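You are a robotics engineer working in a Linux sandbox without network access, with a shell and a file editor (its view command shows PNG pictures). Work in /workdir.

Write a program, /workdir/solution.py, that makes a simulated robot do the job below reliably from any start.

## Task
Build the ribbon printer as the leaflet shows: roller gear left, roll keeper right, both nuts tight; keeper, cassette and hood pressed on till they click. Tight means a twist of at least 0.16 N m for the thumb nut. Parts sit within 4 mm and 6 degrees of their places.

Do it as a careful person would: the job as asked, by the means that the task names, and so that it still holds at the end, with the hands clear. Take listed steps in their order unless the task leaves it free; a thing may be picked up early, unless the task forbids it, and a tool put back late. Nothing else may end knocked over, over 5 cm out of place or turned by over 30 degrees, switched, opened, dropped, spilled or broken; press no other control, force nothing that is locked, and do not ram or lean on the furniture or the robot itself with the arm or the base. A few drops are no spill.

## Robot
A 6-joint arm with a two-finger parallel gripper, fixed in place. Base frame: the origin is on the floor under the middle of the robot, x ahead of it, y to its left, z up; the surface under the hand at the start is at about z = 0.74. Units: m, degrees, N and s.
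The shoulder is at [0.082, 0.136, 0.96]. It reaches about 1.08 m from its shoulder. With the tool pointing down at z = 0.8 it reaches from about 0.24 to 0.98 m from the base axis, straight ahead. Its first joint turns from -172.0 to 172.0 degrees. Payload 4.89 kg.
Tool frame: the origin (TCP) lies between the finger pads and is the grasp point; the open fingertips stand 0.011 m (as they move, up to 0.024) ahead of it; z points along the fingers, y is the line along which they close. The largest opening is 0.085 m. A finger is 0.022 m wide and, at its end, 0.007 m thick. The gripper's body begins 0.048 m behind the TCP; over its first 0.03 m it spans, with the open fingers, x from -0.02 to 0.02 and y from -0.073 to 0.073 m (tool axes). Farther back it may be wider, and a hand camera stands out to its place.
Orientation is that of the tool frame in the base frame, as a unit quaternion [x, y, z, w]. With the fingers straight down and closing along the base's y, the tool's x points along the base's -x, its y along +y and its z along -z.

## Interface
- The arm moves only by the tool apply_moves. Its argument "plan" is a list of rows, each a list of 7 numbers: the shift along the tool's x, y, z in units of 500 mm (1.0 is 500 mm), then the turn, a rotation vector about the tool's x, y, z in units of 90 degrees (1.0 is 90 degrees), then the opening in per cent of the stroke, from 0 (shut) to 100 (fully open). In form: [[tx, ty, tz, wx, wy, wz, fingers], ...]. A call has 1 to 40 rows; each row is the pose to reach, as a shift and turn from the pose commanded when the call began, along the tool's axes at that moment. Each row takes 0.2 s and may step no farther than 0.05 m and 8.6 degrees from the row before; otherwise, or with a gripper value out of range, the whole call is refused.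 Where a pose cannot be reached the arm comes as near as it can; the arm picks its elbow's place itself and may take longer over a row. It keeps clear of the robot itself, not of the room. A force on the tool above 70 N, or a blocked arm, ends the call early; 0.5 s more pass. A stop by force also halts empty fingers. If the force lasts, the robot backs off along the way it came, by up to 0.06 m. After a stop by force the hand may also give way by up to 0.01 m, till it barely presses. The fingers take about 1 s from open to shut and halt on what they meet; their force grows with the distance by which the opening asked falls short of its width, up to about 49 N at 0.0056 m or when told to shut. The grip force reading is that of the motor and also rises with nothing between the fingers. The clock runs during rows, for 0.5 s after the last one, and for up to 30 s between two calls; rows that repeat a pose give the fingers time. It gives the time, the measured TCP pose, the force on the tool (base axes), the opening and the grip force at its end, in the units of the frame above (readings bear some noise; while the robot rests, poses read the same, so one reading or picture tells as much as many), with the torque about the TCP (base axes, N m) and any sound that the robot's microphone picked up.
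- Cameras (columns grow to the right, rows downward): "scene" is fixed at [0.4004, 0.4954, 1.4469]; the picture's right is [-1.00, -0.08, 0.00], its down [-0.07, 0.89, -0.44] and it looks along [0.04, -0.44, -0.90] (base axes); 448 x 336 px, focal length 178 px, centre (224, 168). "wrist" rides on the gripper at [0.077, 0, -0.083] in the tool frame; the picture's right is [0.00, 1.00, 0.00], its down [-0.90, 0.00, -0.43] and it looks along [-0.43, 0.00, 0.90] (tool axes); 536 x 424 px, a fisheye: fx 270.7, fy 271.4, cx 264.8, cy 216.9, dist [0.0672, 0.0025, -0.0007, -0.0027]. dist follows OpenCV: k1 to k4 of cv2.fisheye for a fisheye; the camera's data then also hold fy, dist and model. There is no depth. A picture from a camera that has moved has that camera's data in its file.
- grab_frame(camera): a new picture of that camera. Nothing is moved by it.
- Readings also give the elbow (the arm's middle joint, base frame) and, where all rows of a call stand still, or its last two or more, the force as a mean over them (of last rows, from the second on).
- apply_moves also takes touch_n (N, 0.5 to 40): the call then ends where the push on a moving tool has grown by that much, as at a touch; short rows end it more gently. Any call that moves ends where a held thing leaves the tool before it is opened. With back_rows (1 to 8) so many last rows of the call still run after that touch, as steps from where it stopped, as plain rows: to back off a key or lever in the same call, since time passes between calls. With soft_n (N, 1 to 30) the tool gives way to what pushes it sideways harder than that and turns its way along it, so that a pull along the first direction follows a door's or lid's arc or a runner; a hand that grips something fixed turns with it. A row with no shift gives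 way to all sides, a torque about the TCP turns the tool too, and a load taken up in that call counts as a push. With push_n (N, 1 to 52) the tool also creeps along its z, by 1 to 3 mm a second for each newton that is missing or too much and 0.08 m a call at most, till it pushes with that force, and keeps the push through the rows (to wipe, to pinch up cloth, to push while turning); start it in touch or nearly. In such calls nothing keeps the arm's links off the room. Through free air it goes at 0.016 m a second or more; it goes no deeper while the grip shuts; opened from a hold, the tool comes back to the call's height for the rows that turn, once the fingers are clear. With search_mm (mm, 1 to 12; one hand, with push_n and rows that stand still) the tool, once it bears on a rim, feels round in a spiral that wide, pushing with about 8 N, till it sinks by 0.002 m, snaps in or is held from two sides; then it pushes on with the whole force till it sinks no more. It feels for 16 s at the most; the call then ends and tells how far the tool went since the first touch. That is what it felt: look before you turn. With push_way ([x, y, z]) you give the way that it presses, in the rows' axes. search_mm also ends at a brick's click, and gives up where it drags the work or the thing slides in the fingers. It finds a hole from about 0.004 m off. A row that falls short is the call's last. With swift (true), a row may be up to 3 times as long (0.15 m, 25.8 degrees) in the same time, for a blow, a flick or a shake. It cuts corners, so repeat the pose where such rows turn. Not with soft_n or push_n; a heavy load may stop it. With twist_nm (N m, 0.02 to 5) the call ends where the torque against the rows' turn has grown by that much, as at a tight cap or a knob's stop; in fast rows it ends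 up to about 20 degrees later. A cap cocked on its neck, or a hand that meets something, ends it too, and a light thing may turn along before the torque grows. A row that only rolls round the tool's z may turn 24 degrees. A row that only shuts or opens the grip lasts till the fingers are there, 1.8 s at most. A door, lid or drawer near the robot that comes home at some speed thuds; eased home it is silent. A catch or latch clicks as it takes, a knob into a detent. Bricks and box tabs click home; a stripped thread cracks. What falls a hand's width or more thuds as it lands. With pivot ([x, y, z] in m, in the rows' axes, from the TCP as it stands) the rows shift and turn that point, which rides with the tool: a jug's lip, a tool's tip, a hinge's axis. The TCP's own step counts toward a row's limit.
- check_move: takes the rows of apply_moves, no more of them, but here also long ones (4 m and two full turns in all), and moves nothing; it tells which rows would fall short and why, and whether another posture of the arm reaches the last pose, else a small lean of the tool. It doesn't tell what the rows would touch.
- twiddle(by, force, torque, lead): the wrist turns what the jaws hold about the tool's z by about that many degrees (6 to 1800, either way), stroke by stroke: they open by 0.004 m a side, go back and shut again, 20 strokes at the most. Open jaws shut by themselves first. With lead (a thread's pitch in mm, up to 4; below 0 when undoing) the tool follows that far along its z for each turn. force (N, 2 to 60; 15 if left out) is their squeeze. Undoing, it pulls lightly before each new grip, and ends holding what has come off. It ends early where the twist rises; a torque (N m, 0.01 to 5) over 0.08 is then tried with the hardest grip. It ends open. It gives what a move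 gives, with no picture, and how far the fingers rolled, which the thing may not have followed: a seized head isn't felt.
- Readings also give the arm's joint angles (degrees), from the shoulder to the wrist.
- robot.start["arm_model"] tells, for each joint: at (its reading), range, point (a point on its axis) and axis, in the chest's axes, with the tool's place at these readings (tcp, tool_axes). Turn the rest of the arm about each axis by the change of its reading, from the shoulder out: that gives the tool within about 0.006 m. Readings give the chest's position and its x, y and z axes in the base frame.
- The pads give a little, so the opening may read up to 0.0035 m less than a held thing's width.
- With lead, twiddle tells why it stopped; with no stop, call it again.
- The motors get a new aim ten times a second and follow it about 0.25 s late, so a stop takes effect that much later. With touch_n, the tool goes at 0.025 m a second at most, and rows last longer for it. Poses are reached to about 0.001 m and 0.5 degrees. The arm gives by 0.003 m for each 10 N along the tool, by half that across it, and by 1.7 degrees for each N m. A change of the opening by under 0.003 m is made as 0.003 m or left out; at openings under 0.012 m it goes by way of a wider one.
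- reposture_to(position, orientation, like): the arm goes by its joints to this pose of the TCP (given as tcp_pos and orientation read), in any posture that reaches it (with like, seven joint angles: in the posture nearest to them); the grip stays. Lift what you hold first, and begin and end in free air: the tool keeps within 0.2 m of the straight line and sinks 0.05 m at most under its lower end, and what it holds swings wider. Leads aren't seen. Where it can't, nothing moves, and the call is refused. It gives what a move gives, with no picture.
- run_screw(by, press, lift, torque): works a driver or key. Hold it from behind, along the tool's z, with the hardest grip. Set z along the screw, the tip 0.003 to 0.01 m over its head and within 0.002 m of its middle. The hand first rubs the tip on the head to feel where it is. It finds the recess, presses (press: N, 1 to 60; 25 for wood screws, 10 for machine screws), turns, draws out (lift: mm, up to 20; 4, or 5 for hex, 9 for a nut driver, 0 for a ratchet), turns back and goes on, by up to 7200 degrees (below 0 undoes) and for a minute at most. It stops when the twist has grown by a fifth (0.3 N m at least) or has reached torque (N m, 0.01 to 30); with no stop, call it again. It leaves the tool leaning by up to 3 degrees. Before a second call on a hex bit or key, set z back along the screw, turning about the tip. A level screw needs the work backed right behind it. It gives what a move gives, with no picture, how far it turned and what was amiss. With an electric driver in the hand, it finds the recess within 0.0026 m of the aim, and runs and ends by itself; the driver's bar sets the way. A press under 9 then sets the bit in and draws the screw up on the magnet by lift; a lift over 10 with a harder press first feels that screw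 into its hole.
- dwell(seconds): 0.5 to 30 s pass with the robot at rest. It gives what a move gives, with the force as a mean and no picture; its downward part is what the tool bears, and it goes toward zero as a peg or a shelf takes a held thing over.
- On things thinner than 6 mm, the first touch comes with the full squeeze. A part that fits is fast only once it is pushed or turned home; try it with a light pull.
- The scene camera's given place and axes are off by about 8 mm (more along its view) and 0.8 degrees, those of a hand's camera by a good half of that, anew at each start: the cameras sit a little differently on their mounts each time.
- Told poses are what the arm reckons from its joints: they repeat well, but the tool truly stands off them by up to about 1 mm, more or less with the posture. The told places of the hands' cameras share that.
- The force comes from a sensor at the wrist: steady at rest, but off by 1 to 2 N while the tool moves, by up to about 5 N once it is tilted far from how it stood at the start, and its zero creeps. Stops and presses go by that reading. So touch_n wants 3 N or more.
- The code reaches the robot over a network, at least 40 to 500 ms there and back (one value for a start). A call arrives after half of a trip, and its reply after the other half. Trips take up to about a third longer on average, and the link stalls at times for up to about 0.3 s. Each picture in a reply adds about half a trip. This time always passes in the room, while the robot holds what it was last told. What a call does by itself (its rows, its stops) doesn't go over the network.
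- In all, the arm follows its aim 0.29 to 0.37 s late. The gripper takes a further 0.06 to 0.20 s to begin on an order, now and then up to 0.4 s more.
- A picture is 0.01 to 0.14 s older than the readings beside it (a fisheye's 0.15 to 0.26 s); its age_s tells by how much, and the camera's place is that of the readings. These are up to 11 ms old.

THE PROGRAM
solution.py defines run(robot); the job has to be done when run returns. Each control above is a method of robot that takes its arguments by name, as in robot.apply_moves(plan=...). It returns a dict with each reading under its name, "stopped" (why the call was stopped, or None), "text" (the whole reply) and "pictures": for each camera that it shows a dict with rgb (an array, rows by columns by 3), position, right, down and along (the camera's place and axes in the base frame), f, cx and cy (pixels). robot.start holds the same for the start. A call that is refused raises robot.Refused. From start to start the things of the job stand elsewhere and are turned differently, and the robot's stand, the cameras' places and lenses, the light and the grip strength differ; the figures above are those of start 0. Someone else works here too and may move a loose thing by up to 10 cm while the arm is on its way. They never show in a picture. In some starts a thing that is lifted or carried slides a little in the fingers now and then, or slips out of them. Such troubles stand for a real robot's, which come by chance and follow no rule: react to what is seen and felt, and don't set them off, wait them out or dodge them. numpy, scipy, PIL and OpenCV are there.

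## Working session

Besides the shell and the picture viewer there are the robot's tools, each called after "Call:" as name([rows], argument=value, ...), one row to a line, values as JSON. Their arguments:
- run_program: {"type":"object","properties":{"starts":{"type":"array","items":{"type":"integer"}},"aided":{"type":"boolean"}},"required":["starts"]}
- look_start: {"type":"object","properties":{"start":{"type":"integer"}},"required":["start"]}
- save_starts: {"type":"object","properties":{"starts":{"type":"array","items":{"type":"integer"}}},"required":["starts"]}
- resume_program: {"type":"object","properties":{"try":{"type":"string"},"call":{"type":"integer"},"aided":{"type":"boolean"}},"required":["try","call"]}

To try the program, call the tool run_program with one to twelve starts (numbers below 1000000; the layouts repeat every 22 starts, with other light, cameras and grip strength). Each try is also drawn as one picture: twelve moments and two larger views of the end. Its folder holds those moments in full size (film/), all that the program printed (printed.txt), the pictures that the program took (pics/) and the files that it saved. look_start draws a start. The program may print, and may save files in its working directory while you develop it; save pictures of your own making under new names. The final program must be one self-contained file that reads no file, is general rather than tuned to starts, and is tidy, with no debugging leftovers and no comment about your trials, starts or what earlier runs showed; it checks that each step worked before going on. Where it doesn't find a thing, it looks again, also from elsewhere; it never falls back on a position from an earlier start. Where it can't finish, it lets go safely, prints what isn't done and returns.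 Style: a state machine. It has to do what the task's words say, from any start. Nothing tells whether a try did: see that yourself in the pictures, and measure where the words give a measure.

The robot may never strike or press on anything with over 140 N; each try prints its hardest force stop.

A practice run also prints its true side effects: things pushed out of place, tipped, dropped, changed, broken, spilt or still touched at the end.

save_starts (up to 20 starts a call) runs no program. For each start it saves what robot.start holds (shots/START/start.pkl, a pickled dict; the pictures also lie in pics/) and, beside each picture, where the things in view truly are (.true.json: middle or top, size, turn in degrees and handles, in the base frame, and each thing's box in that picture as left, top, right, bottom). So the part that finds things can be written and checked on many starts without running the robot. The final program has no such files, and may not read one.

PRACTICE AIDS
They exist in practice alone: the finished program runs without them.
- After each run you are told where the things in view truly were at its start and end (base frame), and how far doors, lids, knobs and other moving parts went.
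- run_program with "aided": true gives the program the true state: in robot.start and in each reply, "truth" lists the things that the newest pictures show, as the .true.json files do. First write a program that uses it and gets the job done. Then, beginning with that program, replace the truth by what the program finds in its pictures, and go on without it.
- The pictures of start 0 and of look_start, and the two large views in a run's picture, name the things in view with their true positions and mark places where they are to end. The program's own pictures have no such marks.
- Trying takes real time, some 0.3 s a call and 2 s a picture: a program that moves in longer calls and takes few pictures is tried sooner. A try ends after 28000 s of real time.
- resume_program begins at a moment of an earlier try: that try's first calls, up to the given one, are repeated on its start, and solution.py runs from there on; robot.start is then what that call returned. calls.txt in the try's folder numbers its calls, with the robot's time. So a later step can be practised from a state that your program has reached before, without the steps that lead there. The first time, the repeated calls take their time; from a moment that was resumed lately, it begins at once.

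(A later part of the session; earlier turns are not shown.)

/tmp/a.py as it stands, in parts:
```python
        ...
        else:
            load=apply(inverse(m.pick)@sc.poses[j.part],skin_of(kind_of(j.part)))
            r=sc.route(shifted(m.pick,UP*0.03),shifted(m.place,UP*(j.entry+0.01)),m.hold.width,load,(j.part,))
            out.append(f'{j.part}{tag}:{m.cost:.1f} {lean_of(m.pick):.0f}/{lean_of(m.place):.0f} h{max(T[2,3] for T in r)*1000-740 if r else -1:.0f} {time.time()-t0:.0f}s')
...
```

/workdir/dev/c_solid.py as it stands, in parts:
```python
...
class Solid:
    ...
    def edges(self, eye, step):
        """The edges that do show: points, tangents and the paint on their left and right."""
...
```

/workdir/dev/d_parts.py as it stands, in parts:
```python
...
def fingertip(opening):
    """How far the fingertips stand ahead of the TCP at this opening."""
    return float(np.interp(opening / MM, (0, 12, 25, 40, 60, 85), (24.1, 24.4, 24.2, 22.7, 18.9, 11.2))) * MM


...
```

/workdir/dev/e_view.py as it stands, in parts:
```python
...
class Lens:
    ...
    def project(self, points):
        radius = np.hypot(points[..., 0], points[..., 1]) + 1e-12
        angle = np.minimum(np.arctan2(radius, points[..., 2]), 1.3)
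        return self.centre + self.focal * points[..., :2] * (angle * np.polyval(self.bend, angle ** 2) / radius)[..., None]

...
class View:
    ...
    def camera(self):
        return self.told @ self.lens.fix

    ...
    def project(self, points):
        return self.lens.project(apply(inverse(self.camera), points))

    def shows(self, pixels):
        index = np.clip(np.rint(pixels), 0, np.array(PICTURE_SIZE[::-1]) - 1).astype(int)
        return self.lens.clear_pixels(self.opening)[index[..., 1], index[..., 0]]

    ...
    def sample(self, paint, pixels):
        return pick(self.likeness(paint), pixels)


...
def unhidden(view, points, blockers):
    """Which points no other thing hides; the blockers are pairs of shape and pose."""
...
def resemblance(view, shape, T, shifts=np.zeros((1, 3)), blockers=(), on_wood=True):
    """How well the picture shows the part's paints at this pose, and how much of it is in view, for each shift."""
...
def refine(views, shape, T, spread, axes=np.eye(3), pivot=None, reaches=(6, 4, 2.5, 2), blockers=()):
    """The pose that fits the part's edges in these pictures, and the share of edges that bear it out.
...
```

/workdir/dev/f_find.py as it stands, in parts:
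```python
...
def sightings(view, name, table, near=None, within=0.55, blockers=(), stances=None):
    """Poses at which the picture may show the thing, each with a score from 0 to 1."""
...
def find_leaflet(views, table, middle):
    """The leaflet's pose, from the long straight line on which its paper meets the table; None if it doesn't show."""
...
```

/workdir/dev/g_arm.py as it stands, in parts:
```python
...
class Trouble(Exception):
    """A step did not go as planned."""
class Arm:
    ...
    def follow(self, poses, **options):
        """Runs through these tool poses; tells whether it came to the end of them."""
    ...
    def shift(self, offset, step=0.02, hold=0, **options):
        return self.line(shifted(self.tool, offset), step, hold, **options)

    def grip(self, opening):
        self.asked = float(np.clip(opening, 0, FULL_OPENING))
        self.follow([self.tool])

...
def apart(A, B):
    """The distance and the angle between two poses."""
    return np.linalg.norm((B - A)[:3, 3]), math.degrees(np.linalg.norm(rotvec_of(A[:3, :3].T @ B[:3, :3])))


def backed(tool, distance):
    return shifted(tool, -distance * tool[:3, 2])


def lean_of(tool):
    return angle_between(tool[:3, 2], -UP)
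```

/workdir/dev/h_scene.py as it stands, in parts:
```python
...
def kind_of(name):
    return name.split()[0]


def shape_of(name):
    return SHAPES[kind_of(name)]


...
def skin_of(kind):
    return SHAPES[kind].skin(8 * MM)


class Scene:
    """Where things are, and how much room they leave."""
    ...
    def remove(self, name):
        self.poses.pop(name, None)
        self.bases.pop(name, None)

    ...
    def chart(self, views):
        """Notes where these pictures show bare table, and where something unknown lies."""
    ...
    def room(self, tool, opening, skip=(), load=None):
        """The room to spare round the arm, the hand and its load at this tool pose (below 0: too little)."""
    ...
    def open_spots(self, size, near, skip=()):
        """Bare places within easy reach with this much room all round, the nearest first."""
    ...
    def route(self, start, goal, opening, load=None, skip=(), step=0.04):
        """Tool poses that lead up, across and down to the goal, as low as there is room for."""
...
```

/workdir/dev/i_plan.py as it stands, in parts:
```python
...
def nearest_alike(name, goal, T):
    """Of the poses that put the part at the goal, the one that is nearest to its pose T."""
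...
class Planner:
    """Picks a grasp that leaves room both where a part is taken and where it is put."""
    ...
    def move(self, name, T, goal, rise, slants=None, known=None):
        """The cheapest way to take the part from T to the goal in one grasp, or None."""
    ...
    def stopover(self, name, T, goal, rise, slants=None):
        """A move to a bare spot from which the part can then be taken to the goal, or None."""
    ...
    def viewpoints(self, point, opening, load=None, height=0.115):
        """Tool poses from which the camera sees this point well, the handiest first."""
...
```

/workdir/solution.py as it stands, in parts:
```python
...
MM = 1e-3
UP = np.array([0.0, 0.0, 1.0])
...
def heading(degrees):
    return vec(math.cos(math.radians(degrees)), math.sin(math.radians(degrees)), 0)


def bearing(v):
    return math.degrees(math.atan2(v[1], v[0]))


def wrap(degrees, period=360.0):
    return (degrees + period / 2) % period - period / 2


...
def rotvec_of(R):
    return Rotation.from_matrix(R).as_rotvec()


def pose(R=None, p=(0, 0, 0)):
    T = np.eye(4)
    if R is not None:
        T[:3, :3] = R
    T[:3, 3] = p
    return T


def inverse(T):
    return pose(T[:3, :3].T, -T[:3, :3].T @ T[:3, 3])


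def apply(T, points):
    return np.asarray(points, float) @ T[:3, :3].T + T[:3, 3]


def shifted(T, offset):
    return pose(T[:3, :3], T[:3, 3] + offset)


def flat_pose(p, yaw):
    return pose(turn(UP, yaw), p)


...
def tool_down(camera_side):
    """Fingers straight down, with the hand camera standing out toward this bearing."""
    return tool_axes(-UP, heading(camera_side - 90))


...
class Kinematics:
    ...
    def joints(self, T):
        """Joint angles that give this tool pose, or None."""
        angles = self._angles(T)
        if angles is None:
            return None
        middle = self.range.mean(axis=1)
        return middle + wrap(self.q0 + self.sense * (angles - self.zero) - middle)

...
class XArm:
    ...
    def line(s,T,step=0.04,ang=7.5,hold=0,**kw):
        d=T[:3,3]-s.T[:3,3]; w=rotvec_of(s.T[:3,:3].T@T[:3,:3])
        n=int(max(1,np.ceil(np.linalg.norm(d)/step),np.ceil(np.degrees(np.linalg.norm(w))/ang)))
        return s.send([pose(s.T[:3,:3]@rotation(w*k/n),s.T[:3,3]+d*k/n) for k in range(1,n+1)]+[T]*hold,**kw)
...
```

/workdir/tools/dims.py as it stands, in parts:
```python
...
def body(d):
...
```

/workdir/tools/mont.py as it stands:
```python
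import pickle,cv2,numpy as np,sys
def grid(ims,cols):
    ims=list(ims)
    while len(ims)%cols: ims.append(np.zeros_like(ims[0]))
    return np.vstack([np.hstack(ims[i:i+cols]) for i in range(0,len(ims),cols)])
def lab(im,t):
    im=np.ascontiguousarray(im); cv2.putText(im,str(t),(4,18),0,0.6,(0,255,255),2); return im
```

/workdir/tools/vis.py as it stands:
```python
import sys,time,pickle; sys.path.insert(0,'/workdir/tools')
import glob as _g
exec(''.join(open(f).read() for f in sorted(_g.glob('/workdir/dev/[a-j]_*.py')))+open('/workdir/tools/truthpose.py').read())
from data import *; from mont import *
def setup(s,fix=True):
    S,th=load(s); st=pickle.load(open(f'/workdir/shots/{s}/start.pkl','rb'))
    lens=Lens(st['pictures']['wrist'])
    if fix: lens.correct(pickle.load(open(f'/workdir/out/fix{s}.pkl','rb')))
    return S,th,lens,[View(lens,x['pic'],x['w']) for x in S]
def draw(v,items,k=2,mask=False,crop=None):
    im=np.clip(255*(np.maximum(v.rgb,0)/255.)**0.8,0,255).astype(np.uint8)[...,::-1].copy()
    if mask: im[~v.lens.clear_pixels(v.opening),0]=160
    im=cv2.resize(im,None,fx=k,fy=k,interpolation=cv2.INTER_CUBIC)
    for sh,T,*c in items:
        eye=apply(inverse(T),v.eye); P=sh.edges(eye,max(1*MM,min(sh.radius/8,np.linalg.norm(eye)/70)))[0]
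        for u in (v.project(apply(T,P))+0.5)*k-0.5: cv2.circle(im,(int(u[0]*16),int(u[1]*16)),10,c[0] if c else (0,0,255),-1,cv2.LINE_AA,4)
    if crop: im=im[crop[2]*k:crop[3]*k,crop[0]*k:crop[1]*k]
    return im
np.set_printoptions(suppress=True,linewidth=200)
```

```bash
cd /workdir && sed -i 's/load=apply/ld=apply/; s/m.hold.width,load,/m.hold.width,ld,/' /tmp/a.py && cp /tmp/a.py tools/t_plan.py; export OMP_NUM_THREADS=1; python /tmp/a.py 2 3 5 7 > /tmp/o1 2>&1 & python /tmp/a.py 9 13 14 15 18 > /tmp/o2 2>&1; wait; cat /tmp/o1 /tmp/o2
```

```text
2 spindle:0.1 0/0 h121 1s | roller:1.6 0/0 h100 1s | head:NONE | nut 1:1.2 0/0 h126 0s | nut 2*:3.3 12/12 h57 1s | cassette:1.6 0/0 h120 0s | roll:0.0 0/0 h180 0s | keeper:0.1 0/0 h167 0s | reel:7.7 45/45 h180 1s | hood:0.6 0/0 h168 0s
spindle tilt 87 87.28854694753606 [ 0.00131831 -0.00022985  0.00053959]
3 spindle*:10.7 3/17 h106 69s | roller:1.9 0/0 h120 1s | head:1.1 0/0 h125 0s | nut 1:1.2 0/0 h120 0s | nut 2:1.3 0/0 h124 0s | cassette:1.5 0/0 h130 0s | roll:0.1 0/0 h186 0s | keeper:0.2 0/0 h160 0s | reel:8.1 45/45 h140 1s | hood:0.9 0/0 h172 0s
spindle tilt 73 73.36155666249242 [ 0.0014549  -0.00074574 -0.00051914]
5 spindle:6.4 15/58 h160 1s | roller:1.3 0/0 h102 1s | head:3.1 0/0 h125 1s | nut 1:1.2 0/0 h125 0s | nut 2:1.2 0/0 h121 1s | cassette*:8.6 36/36 h61 9s | roll:0.0 0/0 h180 0s | keeper:0.1 0/0 h164 0s | reel:9.7 60/33 h200 1s | hood:0.4 0/0 h163 0s
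7 spindle:0.1 0/0 h140 0s | roller:2.0 0/0 h111 1s | head:1.2 0/0 h126 0s | nut 1:1.2 0/0 h124 0s | nut 2:1.2 0/0 h120 0s | cassette*:6.1 24/24 h65 2s | roll:0.1 0/0 h182 0s | keeper:0.2 0/0 h169 0s | reel:7.9 45/45 h200 1s | hood:4.5 24/24 h165 0s
9 spindle:0.1 0/0 h121 0s | roller:1.8 0/0 h122 1s | head:0.9 0/0 h123 0s | nut 1:1.2 0/0 h120 0s | nut 2:1.2 0/0 h122 0s | cassette:1.6 0/0 h120 0s | roll:0.0 0/0 h180 0s | keeper:0.1 0/0 h163 0s | reel:7.8 45/45 h180 1s | hood:0.7 0/0 h163 0s
spindle tilt 60 59.50397882082112 [ 0.00147856 -0.00132945  0.00016287]
13 spindle:6.9 2/58 h160 1s | roller:1.9 0/0 h128 1s | head:0.7 0/0 h120 0s | nut 1:1.2 0/0 h120 0s | nut 2:1.2 0/0 h122 0s | cassette:1.5 0/0 h103 0s | roll:0.1 0/0 h180 0s | keeper:0.1 0/0 h166 0s | reel:7.9 45/45 h200 1s | hood:6.6 36/36 h160 0s
14 spindle:0.1 0/0 h120 0s | roller:2.1 0/0 h104 1s | head:3.0 0/0 h121 0s | nut 1:1.2 0/0 h121 0s | nut 2:1.2 0/0 h121 0s | cassette:1.6 0/0 h104 0s | roll:0.1 0/0 h181 0s | keeper:0.1 0/0 h161 0s | reel:8.3 52/38 h160 1s | hood:2.5 12/12 h173 0s
15 spindle:0.1 0/0 h120 0s | roller:1.2 0/0 h123 1s | head:0.6 0/0 h120 0s | nut 1:1.2 0/0 h125 0s | nut 2:1.2 0/0 h125 0s | cassette:NONE | roll:0.1 0/0 h181 0s | keeper:0.1 0/0 h164 0s | reel:7.7 52/38 h180 1s | hood:0.7 0/0 h160 0s
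18 spindle:0.0 0/0 h110 0s | roller:6.7 0/15 h122 1s | head:0.5 0/0 h120 0s | nut 1:1.2 0/0 h123 0s | nut 2:1.2 0/0 h124 0s | cassette*:4.3 12/12 h66 2s | roll:0.0 0/0 h180 0s | keeper:0.1 0/0 h164 0s | reel:7.6 45/45 h220 1s | hood:0.1 0/0 h173 0s
```

```bash
cd /workdir && cat > dev/k_watch.py <<'E'


# ---------------------------------------------------------------- keeping track of things

WANTED = {"body": 1, "roller": 1, "head": 1, "nut": 2, "cassette": 1, "spindle": 1, "roll": 1, "keeper": 1,
          "hood": 1, "block": 1}
SURE = 0.45


class Watcher:
    """Moves the hand about the table and keeps the scene up to date from its camera."""

    def __init__(self, robot):
        self.arm = Arm(robot)
        self.scene = Scene(self.arm.model, 0.74)
        self.planner = Planner(self.scene)
        self.held, self.grasp = None, None

    # Carrying

    @property
    def load(self):
        return None if self.held is None else apply(self.grasp, skin_of(kind_of(self.held)))

    def go(self, goal, opening=None):
        """Travels to a tool pose along a clear way and comes to rest there."""
        arm = self.arm
        widest = max(arm.opening, opening or 0)
        path = self.scene.route(arm.tool, goal, widest, self.load, step=0.04 if self.held is None else 0.03)
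        if path is None:
            raise Trouble("no clear way for the hand")
        arm.asked = arm.asked if opening is None else opening
        if not arm.follow(path + [goal] * 3):
            raise Trouble(f"the arm was stopped on its way: {arm.stopped}")

    def look_at(self, point, skip=0, opening=0.07):
        """A picture of this point from above."""
        opening = opening if self.held is None else None
        choices = self.planner.viewpoints(point, opening or self.arm.opening, self.load)
        if not choices:
            raise Trouble("no place to look from")
        self.go(choices[skip % len(choices)][1], opening)
        return self.arm.look()

    # Seeing

    def hiding(self, view, *skip):
        """All that may hide the named things in this picture."""
        carried = [] if self.held in skip + (None,) else [(shape_of(self.held), view.tool @ self.grasp)]
        return self.scene.blockers(*skip) + carried

    def fit(self, name, views, T, spread=None):
        """A thing's pose near T as these pictures show it, and a score from 0 to 1."""
        shape, blockers = shape_of(name), self.hiding(views[-1], name)
        if spread is None:
            spread = (5, 5, 3, 4, 4, 5) if name == "spindle" and T[2, 2] < 0.98 else (5, 5, 0.7, 0, 0, 4)
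        T, support = refine(views, shape, T, spread, blockers=blockers)
        likes = np.array([resemblance(view, shape, T, blockers=blockers, on_wood=False) for view in views])[..., 0]
        return T, support * np.average(likes[:, 0], weights=likes[:, 1] + 1e-6)

    def unclaimed(self, name, found):
        """The sightings that aren't some other known thing, the best first."""
        def claimed(T):
            middle = apply(T, shape_of(name).centre)
            return any(other != name and kind_of(other) == kind_of(name)
                       and np.linalg.norm(self.scene.middle(other) - middle) < 0.018 for other in self.scene.poses)

        return sorted([(score, T) for score, T in found if not claimed(T)], key=lambda f: -f[0])

    def relocate(self, name, view, within=0.15):
        """Updates where a thing is from this picture; tells whether it was found there."""
        T, score = self.fit(name, [view], self.scene.poses[name])
        if score < SURE:
            found = sightings(view, kind_of(name), self.scene.table, self.scene.middle(name), within,
                              self.hiding(view, name))
            score, T = max([(score, T)] + self.unclaimed(name, found)[:1], key=lambda f: f[0])
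        if score > SURE * 0.8:
            self.scene.put(name, T)
        return score > SURE * 0.8

    def examine(self, name, point):
        """Looks closely at a place from two sides; notes the thing if it is there."""
        views, found = [], []
        for skip in (0, 2):
            views.append(self.look_at(point, skip))
            seen = sightings(views[-1], kind_of(name), self.scene.table, point, 0.07, self.hiding(views[-1], name))
            found += self.unclaimed(name, seen)[:2]
            if name != "spindle" and found and found[0][0] > SURE:
                break
        fits = [self.fit(name, views, T) for _, T in found]
        T, score = max(fits, key=lambda f: f[1], default=(None, 0))
        if score > SURE * 0.8:
            self.scene.put(name, T)
        return score > SURE * 0.8

    def sweep(self, wanted, radius):
        """Pans over the table until it has shown all that is wanted; gives the pictures and the sightings."""
        base, table = self.arm.model.base * (1, 1, 0), self.scene.table
        views, found = [], {kind: [] for kind in wanted}
        first = bearing(self.arm.tool[:3, 3] - base)

        def missing(level):
            return [kind for kind, count in wanted.items() if sum(f[0] > level for f in found[kind]) < count]

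        def look(angle):
            self.go(pose(tool_down(angle + 180), base + heading(angle) * radius + UP * (table + 0.33)), FULL_OPENING)
            views.append(self.arm.look())
            for kind in missing(0.6):
                found[kind] = distinct(kind, found[kind] + sightings(views[-1], kind, table))
            return views[-1]

        middle = look(first)
        for way in sorted((1, -1), key=lambda w: -sum(w * wrap(bearing(T[:3, 3] - base) - first) > 0
                                                      for f in found.values() for score, T in f if score > SURE)):
            view = middle
            for angle in first + way * 22 * np.arange(1, 6):
                ahead = view.project(base + UP * table + np.outer(np.arange(0.45, 1.0, 0.02), heading(angle - way * 8)))
                wooden = (view.sample("wood", ahead[None])[0] > 0.4) & view.shows(ahead)
                if abs(angle) > 140 or wooden.sum() < 3 or (len(views) > 2 and not missing(SURE)):
                    break
                view = look(angle)
        return views, found

    def touch_table(self):
        """Feels for the table's height at a bare spot."""
        arm, scene = self.arm, self.scene
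        for spot in scene.open_spots(0.035, scene.middle("body")):
            tool = pose(tool_down(bearing(spot - arm.model.base) + 180), spot + UP * (fingertip(0) + 0.025))
            if scene.room(shifted(tool, -0.02 * UP), 0.03) < 0.004:
                continue
            self.go(tool, 0.0)
            arm.look()
            if arm.shift(-0.05 * UP, 0.003, touch_n=4):
                raise Trouble("the table wasn't felt")
            height = arm.tool[2, 3] - fingertip(0)
            arm.shift(0.04 * UP)
            return height
        return scene.table

    def gauge_grasp(self, view):
        """Measures how the held part sits in the fingers; tells whether it is still there."""
        shape, T = shape_of(self.held), view.tool @ self.grasp
        axes, pivot = view.tool[:3, :3], apply(view.tool, (0, 0, 0.015))
        near = refine([view], shape, T, (1.0, 1.0, 0.7, 0.7, 1.0, 0.7), axes, pivot, (4, 3, 2, 2))
        far = refine([view], shape, T, (5, 1.0, 5, 1.5, 8, 1.5), axes, pivot, (16, 11, 7, 4, 3, 2))
        T, support = far if far[1] > near[1] + 0.06 else near
        self.grasp = inverse(view.tool) @ T
        return support > 0.4


def distinct(kind, found):
    """The sightings, best first, without the weaker of any two at one place."""
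    kept = []
    for score, T in sorted(found, key=lambda f: -f[0]):
        middle = apply(T, SHAPES[kind].centre)
        if all(np.linalg.norm(middle - apply(K, SHAPES[kind].centre)) > max(0.02, SHAPES[kind].radius / 2) for _, K in kept):
            kept.append((score, T))
    return kept
E
cat > dev/l_build.py <<'E'


# ---------------------------------------------------------------- the state machine

HOVER = 0.007


class Builder(Watcher):
    """Each state is a method that does its step, checks it and returns the next state."""

    def __init__(self, robot):
        super().__init__(robot)
        self.todo = list(JOBS)
        self.views, self.found = [], {}
        self.move, self.final = None, False

    @property
    def job(self):
        return self.todo[0]

    @property
    def seat(self):
        return self.scene.poses[self.job.base] @ self.job.seat

    def run(self):
        state = self.survey
        while state is not None:
            try:
                state = state()
            except Trouble as trouble:
                state = self.recover(trouble)

    def survey(self):
        scene = self.scene
        self.views, self.found = self.sweep(WANTED, 0.6)
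        leaflet = find_leaflet(self.views, scene.table, self.arm.model.base)
        if leaflet is not None:
            scene.put("leaflet", leaflet)
        for kind, count in WANTED.items():
            for number, (score, T) in enumerate(self.found[kind][:count]):
                if score > 0.3:
                    scene.put(kind if count == 1 else f"{kind} {number + 1}", T)
        scene.chart(self.views)
        return self.calibrate

    def calibrate(self):
        arm, scene = self.arm, self.scene
        rise = self.touch_table() - scene.table
        scene.table += rise
        scene.poses = {name: shifted(T, rise * UP) for name, T in scene.poses.items()}
        views, middle = [], scene.middle("body")
        choices = dict(self.planner.viewpoints(middle, FULL_OPENING, height=0.1))
        for side in [s for s in (45, 90, 180, 270, 315) if s in choices]:
            if side in (45, 315) or side + (-45 if side == 90 else 45) not in choices or side == 180:
                self.go(choices[side], FULL_OPENING)
                views.append(arm.look())
        scene.put("body", calibrate(arm.lens, views, SHAPES["body"], scene.poses["body"]))
        self.views += views
        for name in [name for name in scene.poses if name not in ("body", "leaflet")]:
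            seen = [view for view in self.views if view.shows(view.project(scene.middle(name)))]
            T, score = self.fit(name, seen, scene.poses[name], (6, 6, 0, 0, 0, 5))
            scene.put(name, T)
        scene.chart(views)
        return self.take_stock

    def take_stock(self):
        scene = self.scene
        self.examine("spindle", scene.middle("spindle"))
        roller = scene.poses["roller"]
        scene.put("rest", flat_pose(roller[:3, 3] * (1, 1, 0) + UP * scene.table, bearing(roller[:3, 2])))
        return self.plan

    def plan(self):
        if not self.todo:
            return self.finish
        job, T = self.job, self.scene.poses[self.job.part]
        slants = [0] if kind_of(job.part) == "nut" else None
        self.move = self.planner.move(job.part, T, self.seat, job.entry + HOVER, slants)
        self.final = self.move is not None
        if self.move is None:
            self.move = self.planner.stopover(job.part, T, self.seat, job.entry + HOVER, slants)
        if self.move is None:
            raise Trouble(f"no grasp for the {job.part}")
        return self.reach

    def reach(self):
        arm, name = self.arm, self.job.part
        before = self.scene.poses[name]
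        self.go(backed(self.move.pick, APPROACH), self.move.opening)
        if not self.relocate(name, arm.look()):
            raise Trouble(f"the {name} isn't where it was")
        now = nearest_alike(name, self.scene.poses[name], before)
        self.scene.put(name, now)
        distance, angle = apart(before, now)
        if distance > 0.005 or angle > 6:
            return self.plan
        self.move = self.move._replace(pick=now @ inverse(before) @ self.move.pick)
        return self.take

    def take(self):
        arm, name, hold = self.arm, self.job.part, self.move.hold
        arm.line(backed(self.move.pick, 0.03), hold=1)
        if not arm.line(self.move.pick, 0.005, hold=2, touch_n=6):
            raise Trouble(f"the fingers met something on the way to the {name}")
        self.relocate(name, arm.look(), 0.02)
        arm.grip(hold.width - 0.008)
        if not -0.005 < arm.opening - hold.width < 0.003:
            raise Trouble(f"the fingers didn't close on the {name}")
        self.held, self.grasp = name, inverse(arm.tool) @ self.scene.poses[name]
        base = self.scene.bases.get(name)
        self.scene.remove(name)
        if not arm.shift(UP * (0.034 if name == "reel" else 0.015), 0.008, hold=2):
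            raise Trouble(f"the {name} didn't come up")
        self.gauge_grasp(arm.look())
        return self.carry

    def tool_for(self, goal, like):
        """The tool pose, near the one given, that puts the held part at the goal."""
        return nearest_alike(self.held, goal, like @ self.grasp) @ inverse(self.grasp)

    def carry(self):
        goal, rise = (self.seat, self.job.entry + HOVER) if self.final else (self.move.goal, 0.015)
        self.go(self.tool_for(shifted(goal, rise * UP), self.move.place))
        return self.align if self.final else self.set_down

    def set_down(self):
        arm = self.arm
        self.gauge_grasp(arm.look())
        arm.line(self.tool_for(shifted(self.move.goal, 0.008 * UP), arm.tool))
        arm.shift(-0.014 * UP, 0.003, touch_n=4)
        self.let_go()
        return self.plan

    def let_go(self, play=0.008):
        arm = self.arm
        self.scene.put(self.held, arm.tool @ self.grasp)
        self.held = None
        arm.grip(self.move.hold.width + play)
        arm.line(backed(arm.tool, 0.035), 0.012, hold=2)

    def align(self):
        arm, job = self.arm, self.job
        for _ in range(4):
            view = arm.look()
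            if not self.gauge_grasp(view):
                raise Trouble(f"the {job.part} doesn't show in the fingers")
            if not self.relocate(job.base, view):
                raise Trouble(f"the {job.base} isn't where it was")
            goal = self.tool_for(shifted(self.seat, (job.entry + HOVER) * UP), arm.tool)
            distance, angle = apart(goal, arm.tool)
            if np.linalg.norm((goal - arm.tool)[:2, 3]) < 0.3 * MM and distance < 2 * MM and angle < 0.3:
                break
            arm.line(goal, 0.01, hold=3)
        return self.insert

    def above_seat(self):
        return (self.arm.tool @ self.grasp)[2, 3] - self.seat[2, 3]

    def insert(self):
        arm, job = self.arm, self.job
        arm.line(self.tool_for(shifted(self.seat, -2 * MM * UP), arm.tool), 0.003, touch_n=5)
        return self.tighten if kind_of(job.part) == "nut" else self.press if job.clicks else self.release

    def tighten(self):
        arm = self.arm
        for _ in range(4):
            arm.call("twiddle", by=1080, force=15, torque=0.24, lead=1.0)
            if "twist" in arm.text:
                break
        return self.release

    def press(self):
        arm = self.arm
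        arm.follow([arm.tool] * 10, push_n=48, push_way=(arm.tool[:3, :3].T @ -UP).tolist())
        arm.follow([arm.tool] * 5, push_n=2, push_way=(arm.tool[:3, :3].T @ -UP).tolist())
        return self.release

    def release(self):
        self.let_go()
        return self.verify

    def verify(self):
        job, scene = self.job, self.scene
        view = self.arm.look()
        self.relocate(job.base, view)
        T, score = self.fit(job.part, [view], nearest_alike(job.part, self.seat, scene.poses[job.part]), (2, 2, 3, 2, 2, 2))
        scene.put(job.part, nearest_alike(job.part, self.seat, T))
        scene.bases[job.part] = job.base
        if job.part == "keeper":
            scene.put("reel", scene.poses["spindle"])
            for name in ("spindle", "roll", "keeper"):
                scene.remove(name)
        self.todo.pop(0)
        return self.plan

    def recover(self, trouble):
        print(trouble)
        return None

    def finish(self):
        self.look_at(self.scene.middle("body"))
        return None


def run(robot):
    Builder(robot).run()
E
cat > dev/z_debug.py <<'E'


# ======== debug layer (development only)
import os, time, pickle, traceback
np.set_printoptions(suppress=True, linewidth=200)
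_LOG = open("log.txt", "w"); os.makedirs("looks", exist_ok=True)
_D = dict(n=0, t=0.0, b=None, view=None, raw=[], truth={}, calls=0)
def log(*a): print(*a, file=_LOG, flush=True)
def _r(v, k=1): return "[" + " ".join(f"{x:.{k}f}" for x in np.ravel(v)) + "]"
def _rel(A, B):
    D = inverse(A) @ B; return _r(D[:3, 3] * 1000, 2) + _r(np.degrees(rotvec_of(D[:3, :3])), 1)
def _flush():
    v, b = _D["view"], _D["b"]
    if v is None or b is None: return
    _D["view"] = None
    im = cv2.resize(np.clip(255 * (np.maximum(v.rgb, 0) / 255.) ** 0.8, 0, 255).astype(np.uint8)[..., ::-1], None, fx=2, fy=2, interpolation=cv2.INTER_CUBIC)
    items = [(n, T, (0, 0, 255)) for n, T in b.scene.poses.items()] + ([(b.held, v.tool @ b.grasp, (0, 255, 255))] if b.held else [])
    for n, T, c in items:
        sh = shape_of(n); eye = apply(inverse(T), v.eye)
        if np.linalg.norm(eye - sh.centre) > 0.7: continue
        P = apply(T, sh.edges(eye, max(1 * MM, min(sh.radius / 8, np.linalg.norm(eye - sh.centre) / 50)))[0]); P = P[unhidden(v, P, b.hiding(v, n))]
        for u in (v.project(P) + 0.5) * 2 - 0.5: cv2.circle(im, (int(u[0] * 16), int(u[1] * 16)), 10, c, -1, cv2.LINE_AA, 4)
    cv2.imwrite(f"looks/{_D['n']:03d}.jpg", im, [1, 88])
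_call = Arm.call
def call(self, control, **kw):
    _flush(); T0 = self.tool; h = len(self.heard); _call(self, control, **kw); _D["calls"] += 1
    o = {k: (v if not isinstance(v, list) else _r(v, 2)) for k, v in kw.items() if k != "plan"}; rep = _D["rep"]
    log(f"   {rep['t']:.0f}s", control[:5], len(kw.get("plan", [])), o or "", "d", _r((self.tool - T0)[:3, 3] * 1000), f"z{(self.tool[2, 3] - 0.74) * 1000:.1f} q6 {self.joints[5]:.0f}", "F", _r(self.force), "M", _r(rep["wrist_torque"], 2), f"w{self.opening * 1000:.1f}/{rep['gripper_force']:.0f}",
        (self.stopped or "")[:150], self.heard[h:] or "", {k: v for k, v in rep.items() if k not in _KEYS} or "", self.text[:400] if control != "apply_moves" or "search_mm" in kw else "")
Arm.call = call
_KEYS = {"stopped", "text", "t", "tcp_pos", "orientation", "ft_force", "wrist_torque", "gripper_width", "gripper_force", "joint angles", "elbow", "chest position", "chest axes", "pictures", "truth", "sound"}
_read = Arm._read
def read(self, reply): _D["rep"] = reply; _read(self, reply)
Arm._read = read
class _Spy:
    def __init__(s, robot): s.r = robot
    def __getattr__(s, k): return getattr(s.r, k)
    def grab_frame(s, **kw):
        o = s.r.grab_frame(**kw); _D["pic"] = o["pictures"]["wrist"]; _D["truth"] = o.get("truth") or []; return o
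_look = Arm.look
def look(self):
    _flush(); v = _look(self); _D["n"] += 1; _D["view"] = v; b = _D["b"]; p = dict(_D["pic"]); p["rgb"] = cv2.imencode(".png", p["rgb"])[1]
    pickle.dump(dict(pic=p, w=self.opening, fix=self.lens.fix, poses=dict(b.scene.poses), held=b.held, grasp=b.grasp, table=b.scene.table, truth=_D["truth"]), open(f"looks/{_D['n']:03d}.pkl", "wb"))
    log("   look", _D["n"]); return v
Arm.look = look
_fit = Watcher.fit
def fit(self, name, views, T, *a, **k):
    F, s = _fit(self, name, views, T, *a, **k); log(f"     fit {name} {s:.2f}", _rel(T, F)); return F, s
Watcher.fit = fit
_gauge = Watcher.gauge_grasp
def gauge(self, view):
    G = self.grasp; ok = _gauge(self, view); D = self.grasp @ inverse(G)
    log(f"     grasp {ok}", _r((apply(self.grasp, shape_of(self.held).centre) - apply(G, shape_of(self.held).centre)) * 1000, 2), _r(np.degrees(rotvec_of(D[:3, :3])))); return ok
Watcher.gauge_grasp = gauge
_TN = {'printer body': 'body', 'platen roller': 'roller', 'print head': 'head', 'thumb nut': 'nut', 'ribbon cassette': 'cassette', 'spindle block': 'block', 'roll spindle': 'spindle', 'blank label roll': 'roll', 'roll keeper': 'keeper', 'roll hood': 'hood'}
def _truth(kinds):
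    out = []; body = [t for t in _D["truth"] if t["name"] == "printer body"]
    for t in _D["truth"]:
        if _TN.get(t["name"]) in kinds:
            c = np.array(t["centre"]); y = t["yaw"]
            if body and np.linalg.norm(c - body[0]["centre"]) < 0.12: c = apply(inverse(flat_pose(np.array(body[0]["centre"]) - UP * 0.034, body[0]["yaw"])), c); y = wrap(y - body[0]["yaw"])
            out.append(f"{_TN[t['name']]} {_r(c * 1000, 0)} yaw {y:.0f} tilt {t['tilt']}")
    return "; ".join(out)
def _wrap(name):
    f = getattr(Builder, name)
    def g(self, *a):
        _D["b"] = self; t0 = time.process_time(); job = self.todo[0] if self.todo else None
        log(f"{name} {job.part if job else ''}", *a)
        r = f(self, *a); _flush()
        if name in ("insert", "press", "tighten") and self.held: log(f"     above seat {self.above_seat() * 1000:.1f}")
        if name == "plan" and self.move and self.todo: log(f"     cost {self.move.cost:.1f} lean {lean_of(self.move.pick):.0f}/{lean_of(self.move.place):.0f} open {self.move.opening * 1000:.0f} final {self.final}")
        if name == "calibrate": log("     table", round(self.scene.table, 4), "seat", _r(self.arm.lens.seat[:3, 3] * 1000))
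        if name == "survey": log("     ", {k: [round(float(s), 2) for s, _ in v[:3]] for k, v in self.found.items()})
        if name == "verify" and _D["truth"]: log("     TRUTH", _truth((kind_of(job.part),) if job.part != "reel" else ("spindle", "roll", "keeper")))
        if time.process_time() - t0 > 4: log(f"     cpu {time.process_time() - t0:.0f}")
        return r
    g.__name__ = name; setattr(Builder, name, g)
for _n, _f in list(vars(Builder).items()):
    if callable(_f) and _n in STATES: _wrap(_n)
def run(robot):
    b = Builder(_Spy(robot)); _D["b"] = b
    if ONLY: b.todo = [j for j in b.todo if j.part in ONLY]
    try: b.run()
    except Exception: log(traceback.format_exc()); print("CRASH", traceback.format_exc()[-300:])
    _flush(); log("END", _D["rep"]["t"], "left", [j.part for j in b.todo], _truth(set(_TN.values())))
E
cat > tools/build.sh <<'E'
#!/bin/bash
# build.sh final | build.sh [ONLY list as python]
cd /workdir
cat dev/[a-l]_*.py > solution.py
if [ "$1" != final ]; then
  echo "ONLY = ${1:-None}" >> solution.py
  echo "STATES = '$(cat dev/states.txt)'.split()" >> solution.py
  cat dev/z_debug.py >> solution.py
  [ -n "$2" ] && cat "$2" >> solution.py
fi
python -m pyflakes solution.py 2>/dev/null | head; python -c "import ast;ast.parse(open('solution.py').read())"
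E
chmod +x tools/build.sh; echo -n "survey calibrate take_stock plan reach take carry set_down align insert tighten press release verify recover finish" > dev/states.txt; tools/build.sh; wc -l solution.py
```

```text
1647 solution.py
```

Call:
run_program(starts=[9], aided=true)

```text
start 9: the program ran to its end; ended at 107 s after 24 calls; force stops 0; side effects: none; picture: runs/011_start9/film.png
truly, at the start (base frame, m): printer body middle [0.771, -0.306, 0.774], turned -95.0 degrees; roll spindle middle [0.715, -0.187, 0.792], turned 8.0 degrees; blank label roll middle [0.837, 0.004, 0.764], turned -86.0 degrees; platen roller middle [0.627, -0.092, 0.759], turned -100.0 degrees; print head middle [0.549, -0.244, 0.745], turned -124.0 degrees; roll keeper middle [0.68, 0.046, 0.747], turned -13.0 degrees; ribbon cassette middle [0.587, -0.499, 0.756], turned 154.0 degrees; roll hood middle [0.825, -0.474, 0.764], turned -77.0 degrees; thumb nut middle [0.589, -0.34, 0.747], turned 176.0 degrees; thumb nut middle [0.429, -0.475, 0.747], turned 25.0 degrees; roller rest middle [0.627, -0.092, 0.751], turned -100.0 degrees
truly, at the end (base frame, m): printer body middle [0.771, -0.306, 0.774], turned -95.0 degrees; roll spindle middle [0.715, -0.187, 0.792], turned 8.0 degrees; blank label roll middle [0.837, 0.004, 0.764], turned -86.0 degrees; platen roller middle [0.627, -0.092, 0.759], turned -100.0 degrees; print head middle [0.549, -0.244, 0.745], turned -124.0 degrees; roll keeper middle [0.68, 0.046, 0.747], turned -13.0 degrees; ribbon cassette middle [0.587, -0.499, 0.756], turned 154.0 degrees; roll hood middle [0.825, -0.474, 0.764], turned -77.0 degrees; thumb nut middle [0.589, -0.34, 0.747], turned 176.0 degrees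; thumb nut middle [0.429, -0.475, 0.747], turned 25.0 degrees; spindle block middle [0.81, -0.12, 0.754], turned -90.0 degrees; roller rest middle [0.627, -0.092, 0.751], turned -100.0 degrees; leaflet middle [1.014, -0.227, 0.873], turned -88.0 degrees
CRASH  self.move = self.planner.move(job.part, T, self.seat, job.entry + HOVER, slants)
                                               ^^^^^^^^^
  File "solution.py", line 1377, in seat
    return self.scene.poses[self.job.base] @ self.job.seat
           ~~~~~~~~~~~~~~~~^^^^^^^^^^^^^^^
KeyError: 'block'
```

```bash
cd /workdir && cat runs/011_start9/log.txt | cut -c1-220 | head -70; cat > tools/lk.py <<'E'
import sys,glob; sys.path.insert(0,'/workdir/tools')
from mont import *
# lk.py RUN n1,n2,.. [crop x0,x1,y0,y1 in px] [cols] [scale]
d=glob.glob(f'/workdir/runs/{sys.argv[1]}')[-1]; c=[int(x)*2 for x in sys.argv[3].split(',')] if len(sys.argv)>3 and sys.argv[3]!='-' else [0,1072,0,848]
k=float(sys.argv[5]) if len(sys.argv)>5 else 1
ims=[lab(cv2.resize(cv2.imread(f'{d}/looks/{int(n):03d}.jpg')[c[2]:c[3],c[0]:c[1]],None,fx=k,fy=k,interpolation=cv2.INTER_AREA if k<1 else cv2.INTER_CUBIC),n) for n in sys.argv[2].split(',')]
cv2.imwrite('/workdir/out/a.png',grid(ims,int(sys.argv[4]) if len(sys.argv)>4 else min(2,len(ims))))
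E
python tools/lk.py 011_start9 1,2,3,4 - 2 0.7
```

```text
survey spindle
   2s apply 7  d [59.8 26.6 26.4] z330.0 q6 -13 F [-0.1 0.0 -0.6] M [0.00 -0.03 0.00] w85.3/0   {'mean force': [-0.04, 0.15, -0.34], "joints allow a turn about the tool's z of": [180.0, -160.0]} 
   look 1
   22s apply 9  d [52.2 -224.0 0.3] z330.3 q6 -13 F [-1.2 0.9 -0.1] M [-0.13 -0.18 -0.01] w85.3/0   {'mean force': [-1.15, 0.35, 0.04], "joints allow a turn about the tool's z of": [180.0, -160.0]} 
   look 2
   42s apply 9  d [-36.0 -226.1 -0.2] z329.9 q6 -13 F [0.1 0.9 0.0] M [-0.13 0.02 -0.01] w85.3/0   {'mean force': [-0.22, 0.28, 0.09], "joints allow a turn about the tool's z of": [180.0, -160.0]} 
   look 3
   53s apply 9  d [-117.1 -196.3 1.1] z331.0 q6 -13 F [-0.4 0.6 0.7] M [-0.09 -0.05 0.01] w85.3/0   {'mean force': [-0.75, 0.14, 0.42], "joints allow a turn about the tool's z of": [180.0, -160.0]} 
   look 4
   61s apply 9  d [-182.6 -138.5 -0.9] z330.3 q6 -13 F [0.1 0.6 0.5] M [-0.08 0.02 -0.01] w85.3/0   {'mean force': [-0.46, 0.45, 0.46], "joints allow a turn about the tool's z of": [180.0, -160.0]} 
   look 5
      {'body': [0.7, 0.22, 0.21], 'roller': [0.69, 0.19, 0.14], 'head': [0.62, 0.22, 0.13], 'nut': [0.67, 0.64, 0.21], 'cassette': [0.68], 'spindle': [0.64, 0.23, 0.22], 'roll': [0.7, 0.21, 0.16], 'keeper': [0.78], 'hood
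     cpu 53
calibrate spindle
   71s apply 20  d [406.3 125.2 -282.1] z47.9 q6 -10 F [0.4 0.7 0.2] M [-0.11 0.07 -0.01] w0.0/34   {'mean force': [0.44, 0.44, 0.04], "joints allow a turn about the tool's z of": [180.0, -160.0]} 
   look 6
   74s apply 17 {'touch_n': 4} d [0.0 0.0 -24.6] z23.6 q6 -10 F [0.1 0.3 1.0] M [-0.06 -0.03 0.02] w0.0/35 stopped in row 11: the force on the tool changed by as much as was asked; the commanded pose now lies on the row'
   76s apply 3  d [0.0 0.3 39.7] z63.3 q6 -10 F [-0.6 0.6 -0.5] M [-0.09 -0.09 0.00] w0.0/35   {"joints allow a turn about the tool's z of": [180.0, -160.0]} 
   81s apply 22  d [46.2 111.8 71.4] z134.7 q6 125 F [-0.1 0.7 0.4] M [-0.09 -0.04 -0.01] w85.0/0   {'mean force': [-0.36, 0.41, 0.3], "joints allow a turn about the tool's z of": [50.0, -300.0]} 
   look 7
   87s apply 23  d [0.5 0.2 -0.4] z134.1 q6 -10 F [-0.6 0.1 0.3] M [-0.01 -0.09 0.00] w85.3/0   {'mean force': [-0.41, 0.17, 0.15], "joints allow a turn about the tool's z of": [180.0, -160.0]} 
   look 8
   93s apply 23  d [0.7 0.2 0.1] z134.4 q6 -145 F [0.1 0.2 0.1] M [-0.02 0.00 0.00] w85.3/0   {'mean force': [0.05, 0.21, 0.24], "joints allow a turn about the tool's z of": [320.0, -30.0]} 
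   look 9
     fit roller 0.40 [-5.87 0.00 -0.05][0.0 -0.6 -0.0]
     fit head 0.40 [0.68 -3.21 0.00][0.0 0.0 -0.5]
     fit nut 1 0.30 [-0.59 7.05 0.00][0.0 0.0 -1.3]
     fit nut 2 0.27 [-5.74 4.95 0.00][0.0 0.0 1.2]
     fit cassette 0.52 [8.16 -5.23 0.00][0.0 0.0 -0.5]
     fit spindle 0.62 [-8.46 1.60 -0.02][-0.0 0.0 2.7]
     fit roll 0.76 [-11.45 5.54 0.00][0.0 0.0 0.0]
     fit keeper 0.65 [-8.08 0.93 0.00][0.0 0.0 -1.2]
     fit hood 0.52 [0.05 8.03 0.00][0.0 0.0 0.7]
     table 0.7395 seat [76.7 -3.7 -75.8]
take_stock spindle
   101s apply 22  d [-64.0 114.4 32.9] z167.5 q6 -11 F [-0.5 -0.1 0.3] M [0.02 -0.08 0.00] w69.8/0   {'mean force': [-0.65, 0.13, -0.08], "joints allow a turn about the tool's z of": [180.0, -160.0]} 
   look 10
   107s apply 10  d [-0.1 0.0 -0.2] z167.1 q6 -56 F [-0.8 0.5 0.3] M [-0.05 -0.11 0.01] w69.8/0   {'mean force': [-0.71, 0.61, 0.23], "joints allow a turn about the tool's z of": [230.0, -110.0]} 
   look 11
     fit spindle 0.82 [0.04 0.01 -0.01][-0.0 -0.0 -0.0]
     fit spindle 0.13 [1.14 -0.23 1.46][3.0 0.0 6.6]
     fit spindle 0.81 [-0.04 0.00 -0.05][-0.0 -0.0 -0.0]
     fit spindle 0.14 [1.14 0.53 3.08][-7.3 -3.9 -0.6]
     cpu 8
plan spindle
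Traceback (most recent call last):
  File "solution.py", line 1645, in run
    try: b.run()
         ~~~~~^^
  File "solution.py", line 1383, in run
    state = state()
  File "solution.py", line 1631, in g
    r = f(self, *a); _flush()
  File "solution.py", line 1432, in plan
    self.move = self.planner.move(job.part, T, self.seat, job.entry + HOVER, slants)
                                               ^^^^^^^^^
  File "solution.py", line 1377, in seat
    return self.scene.poses[self.job.base] @ self.job.seat
           ~~~~~~~~~~~~~~~~^^^^^^^^^^^^^^^
KeyError: 'block'

END 106.9 left ['spindle', 'roller', 'head', 'nut 1', 'nut 2', 'cassette', 'roll', 'keeper', 'reel', 'hood'] body [-0 0 34] yaw 0 tilt 0; spindle [715 -187 792] yaw 8 tilt 0; roll [837 4 764] yaw -86 tilt 0; roller [627 
```

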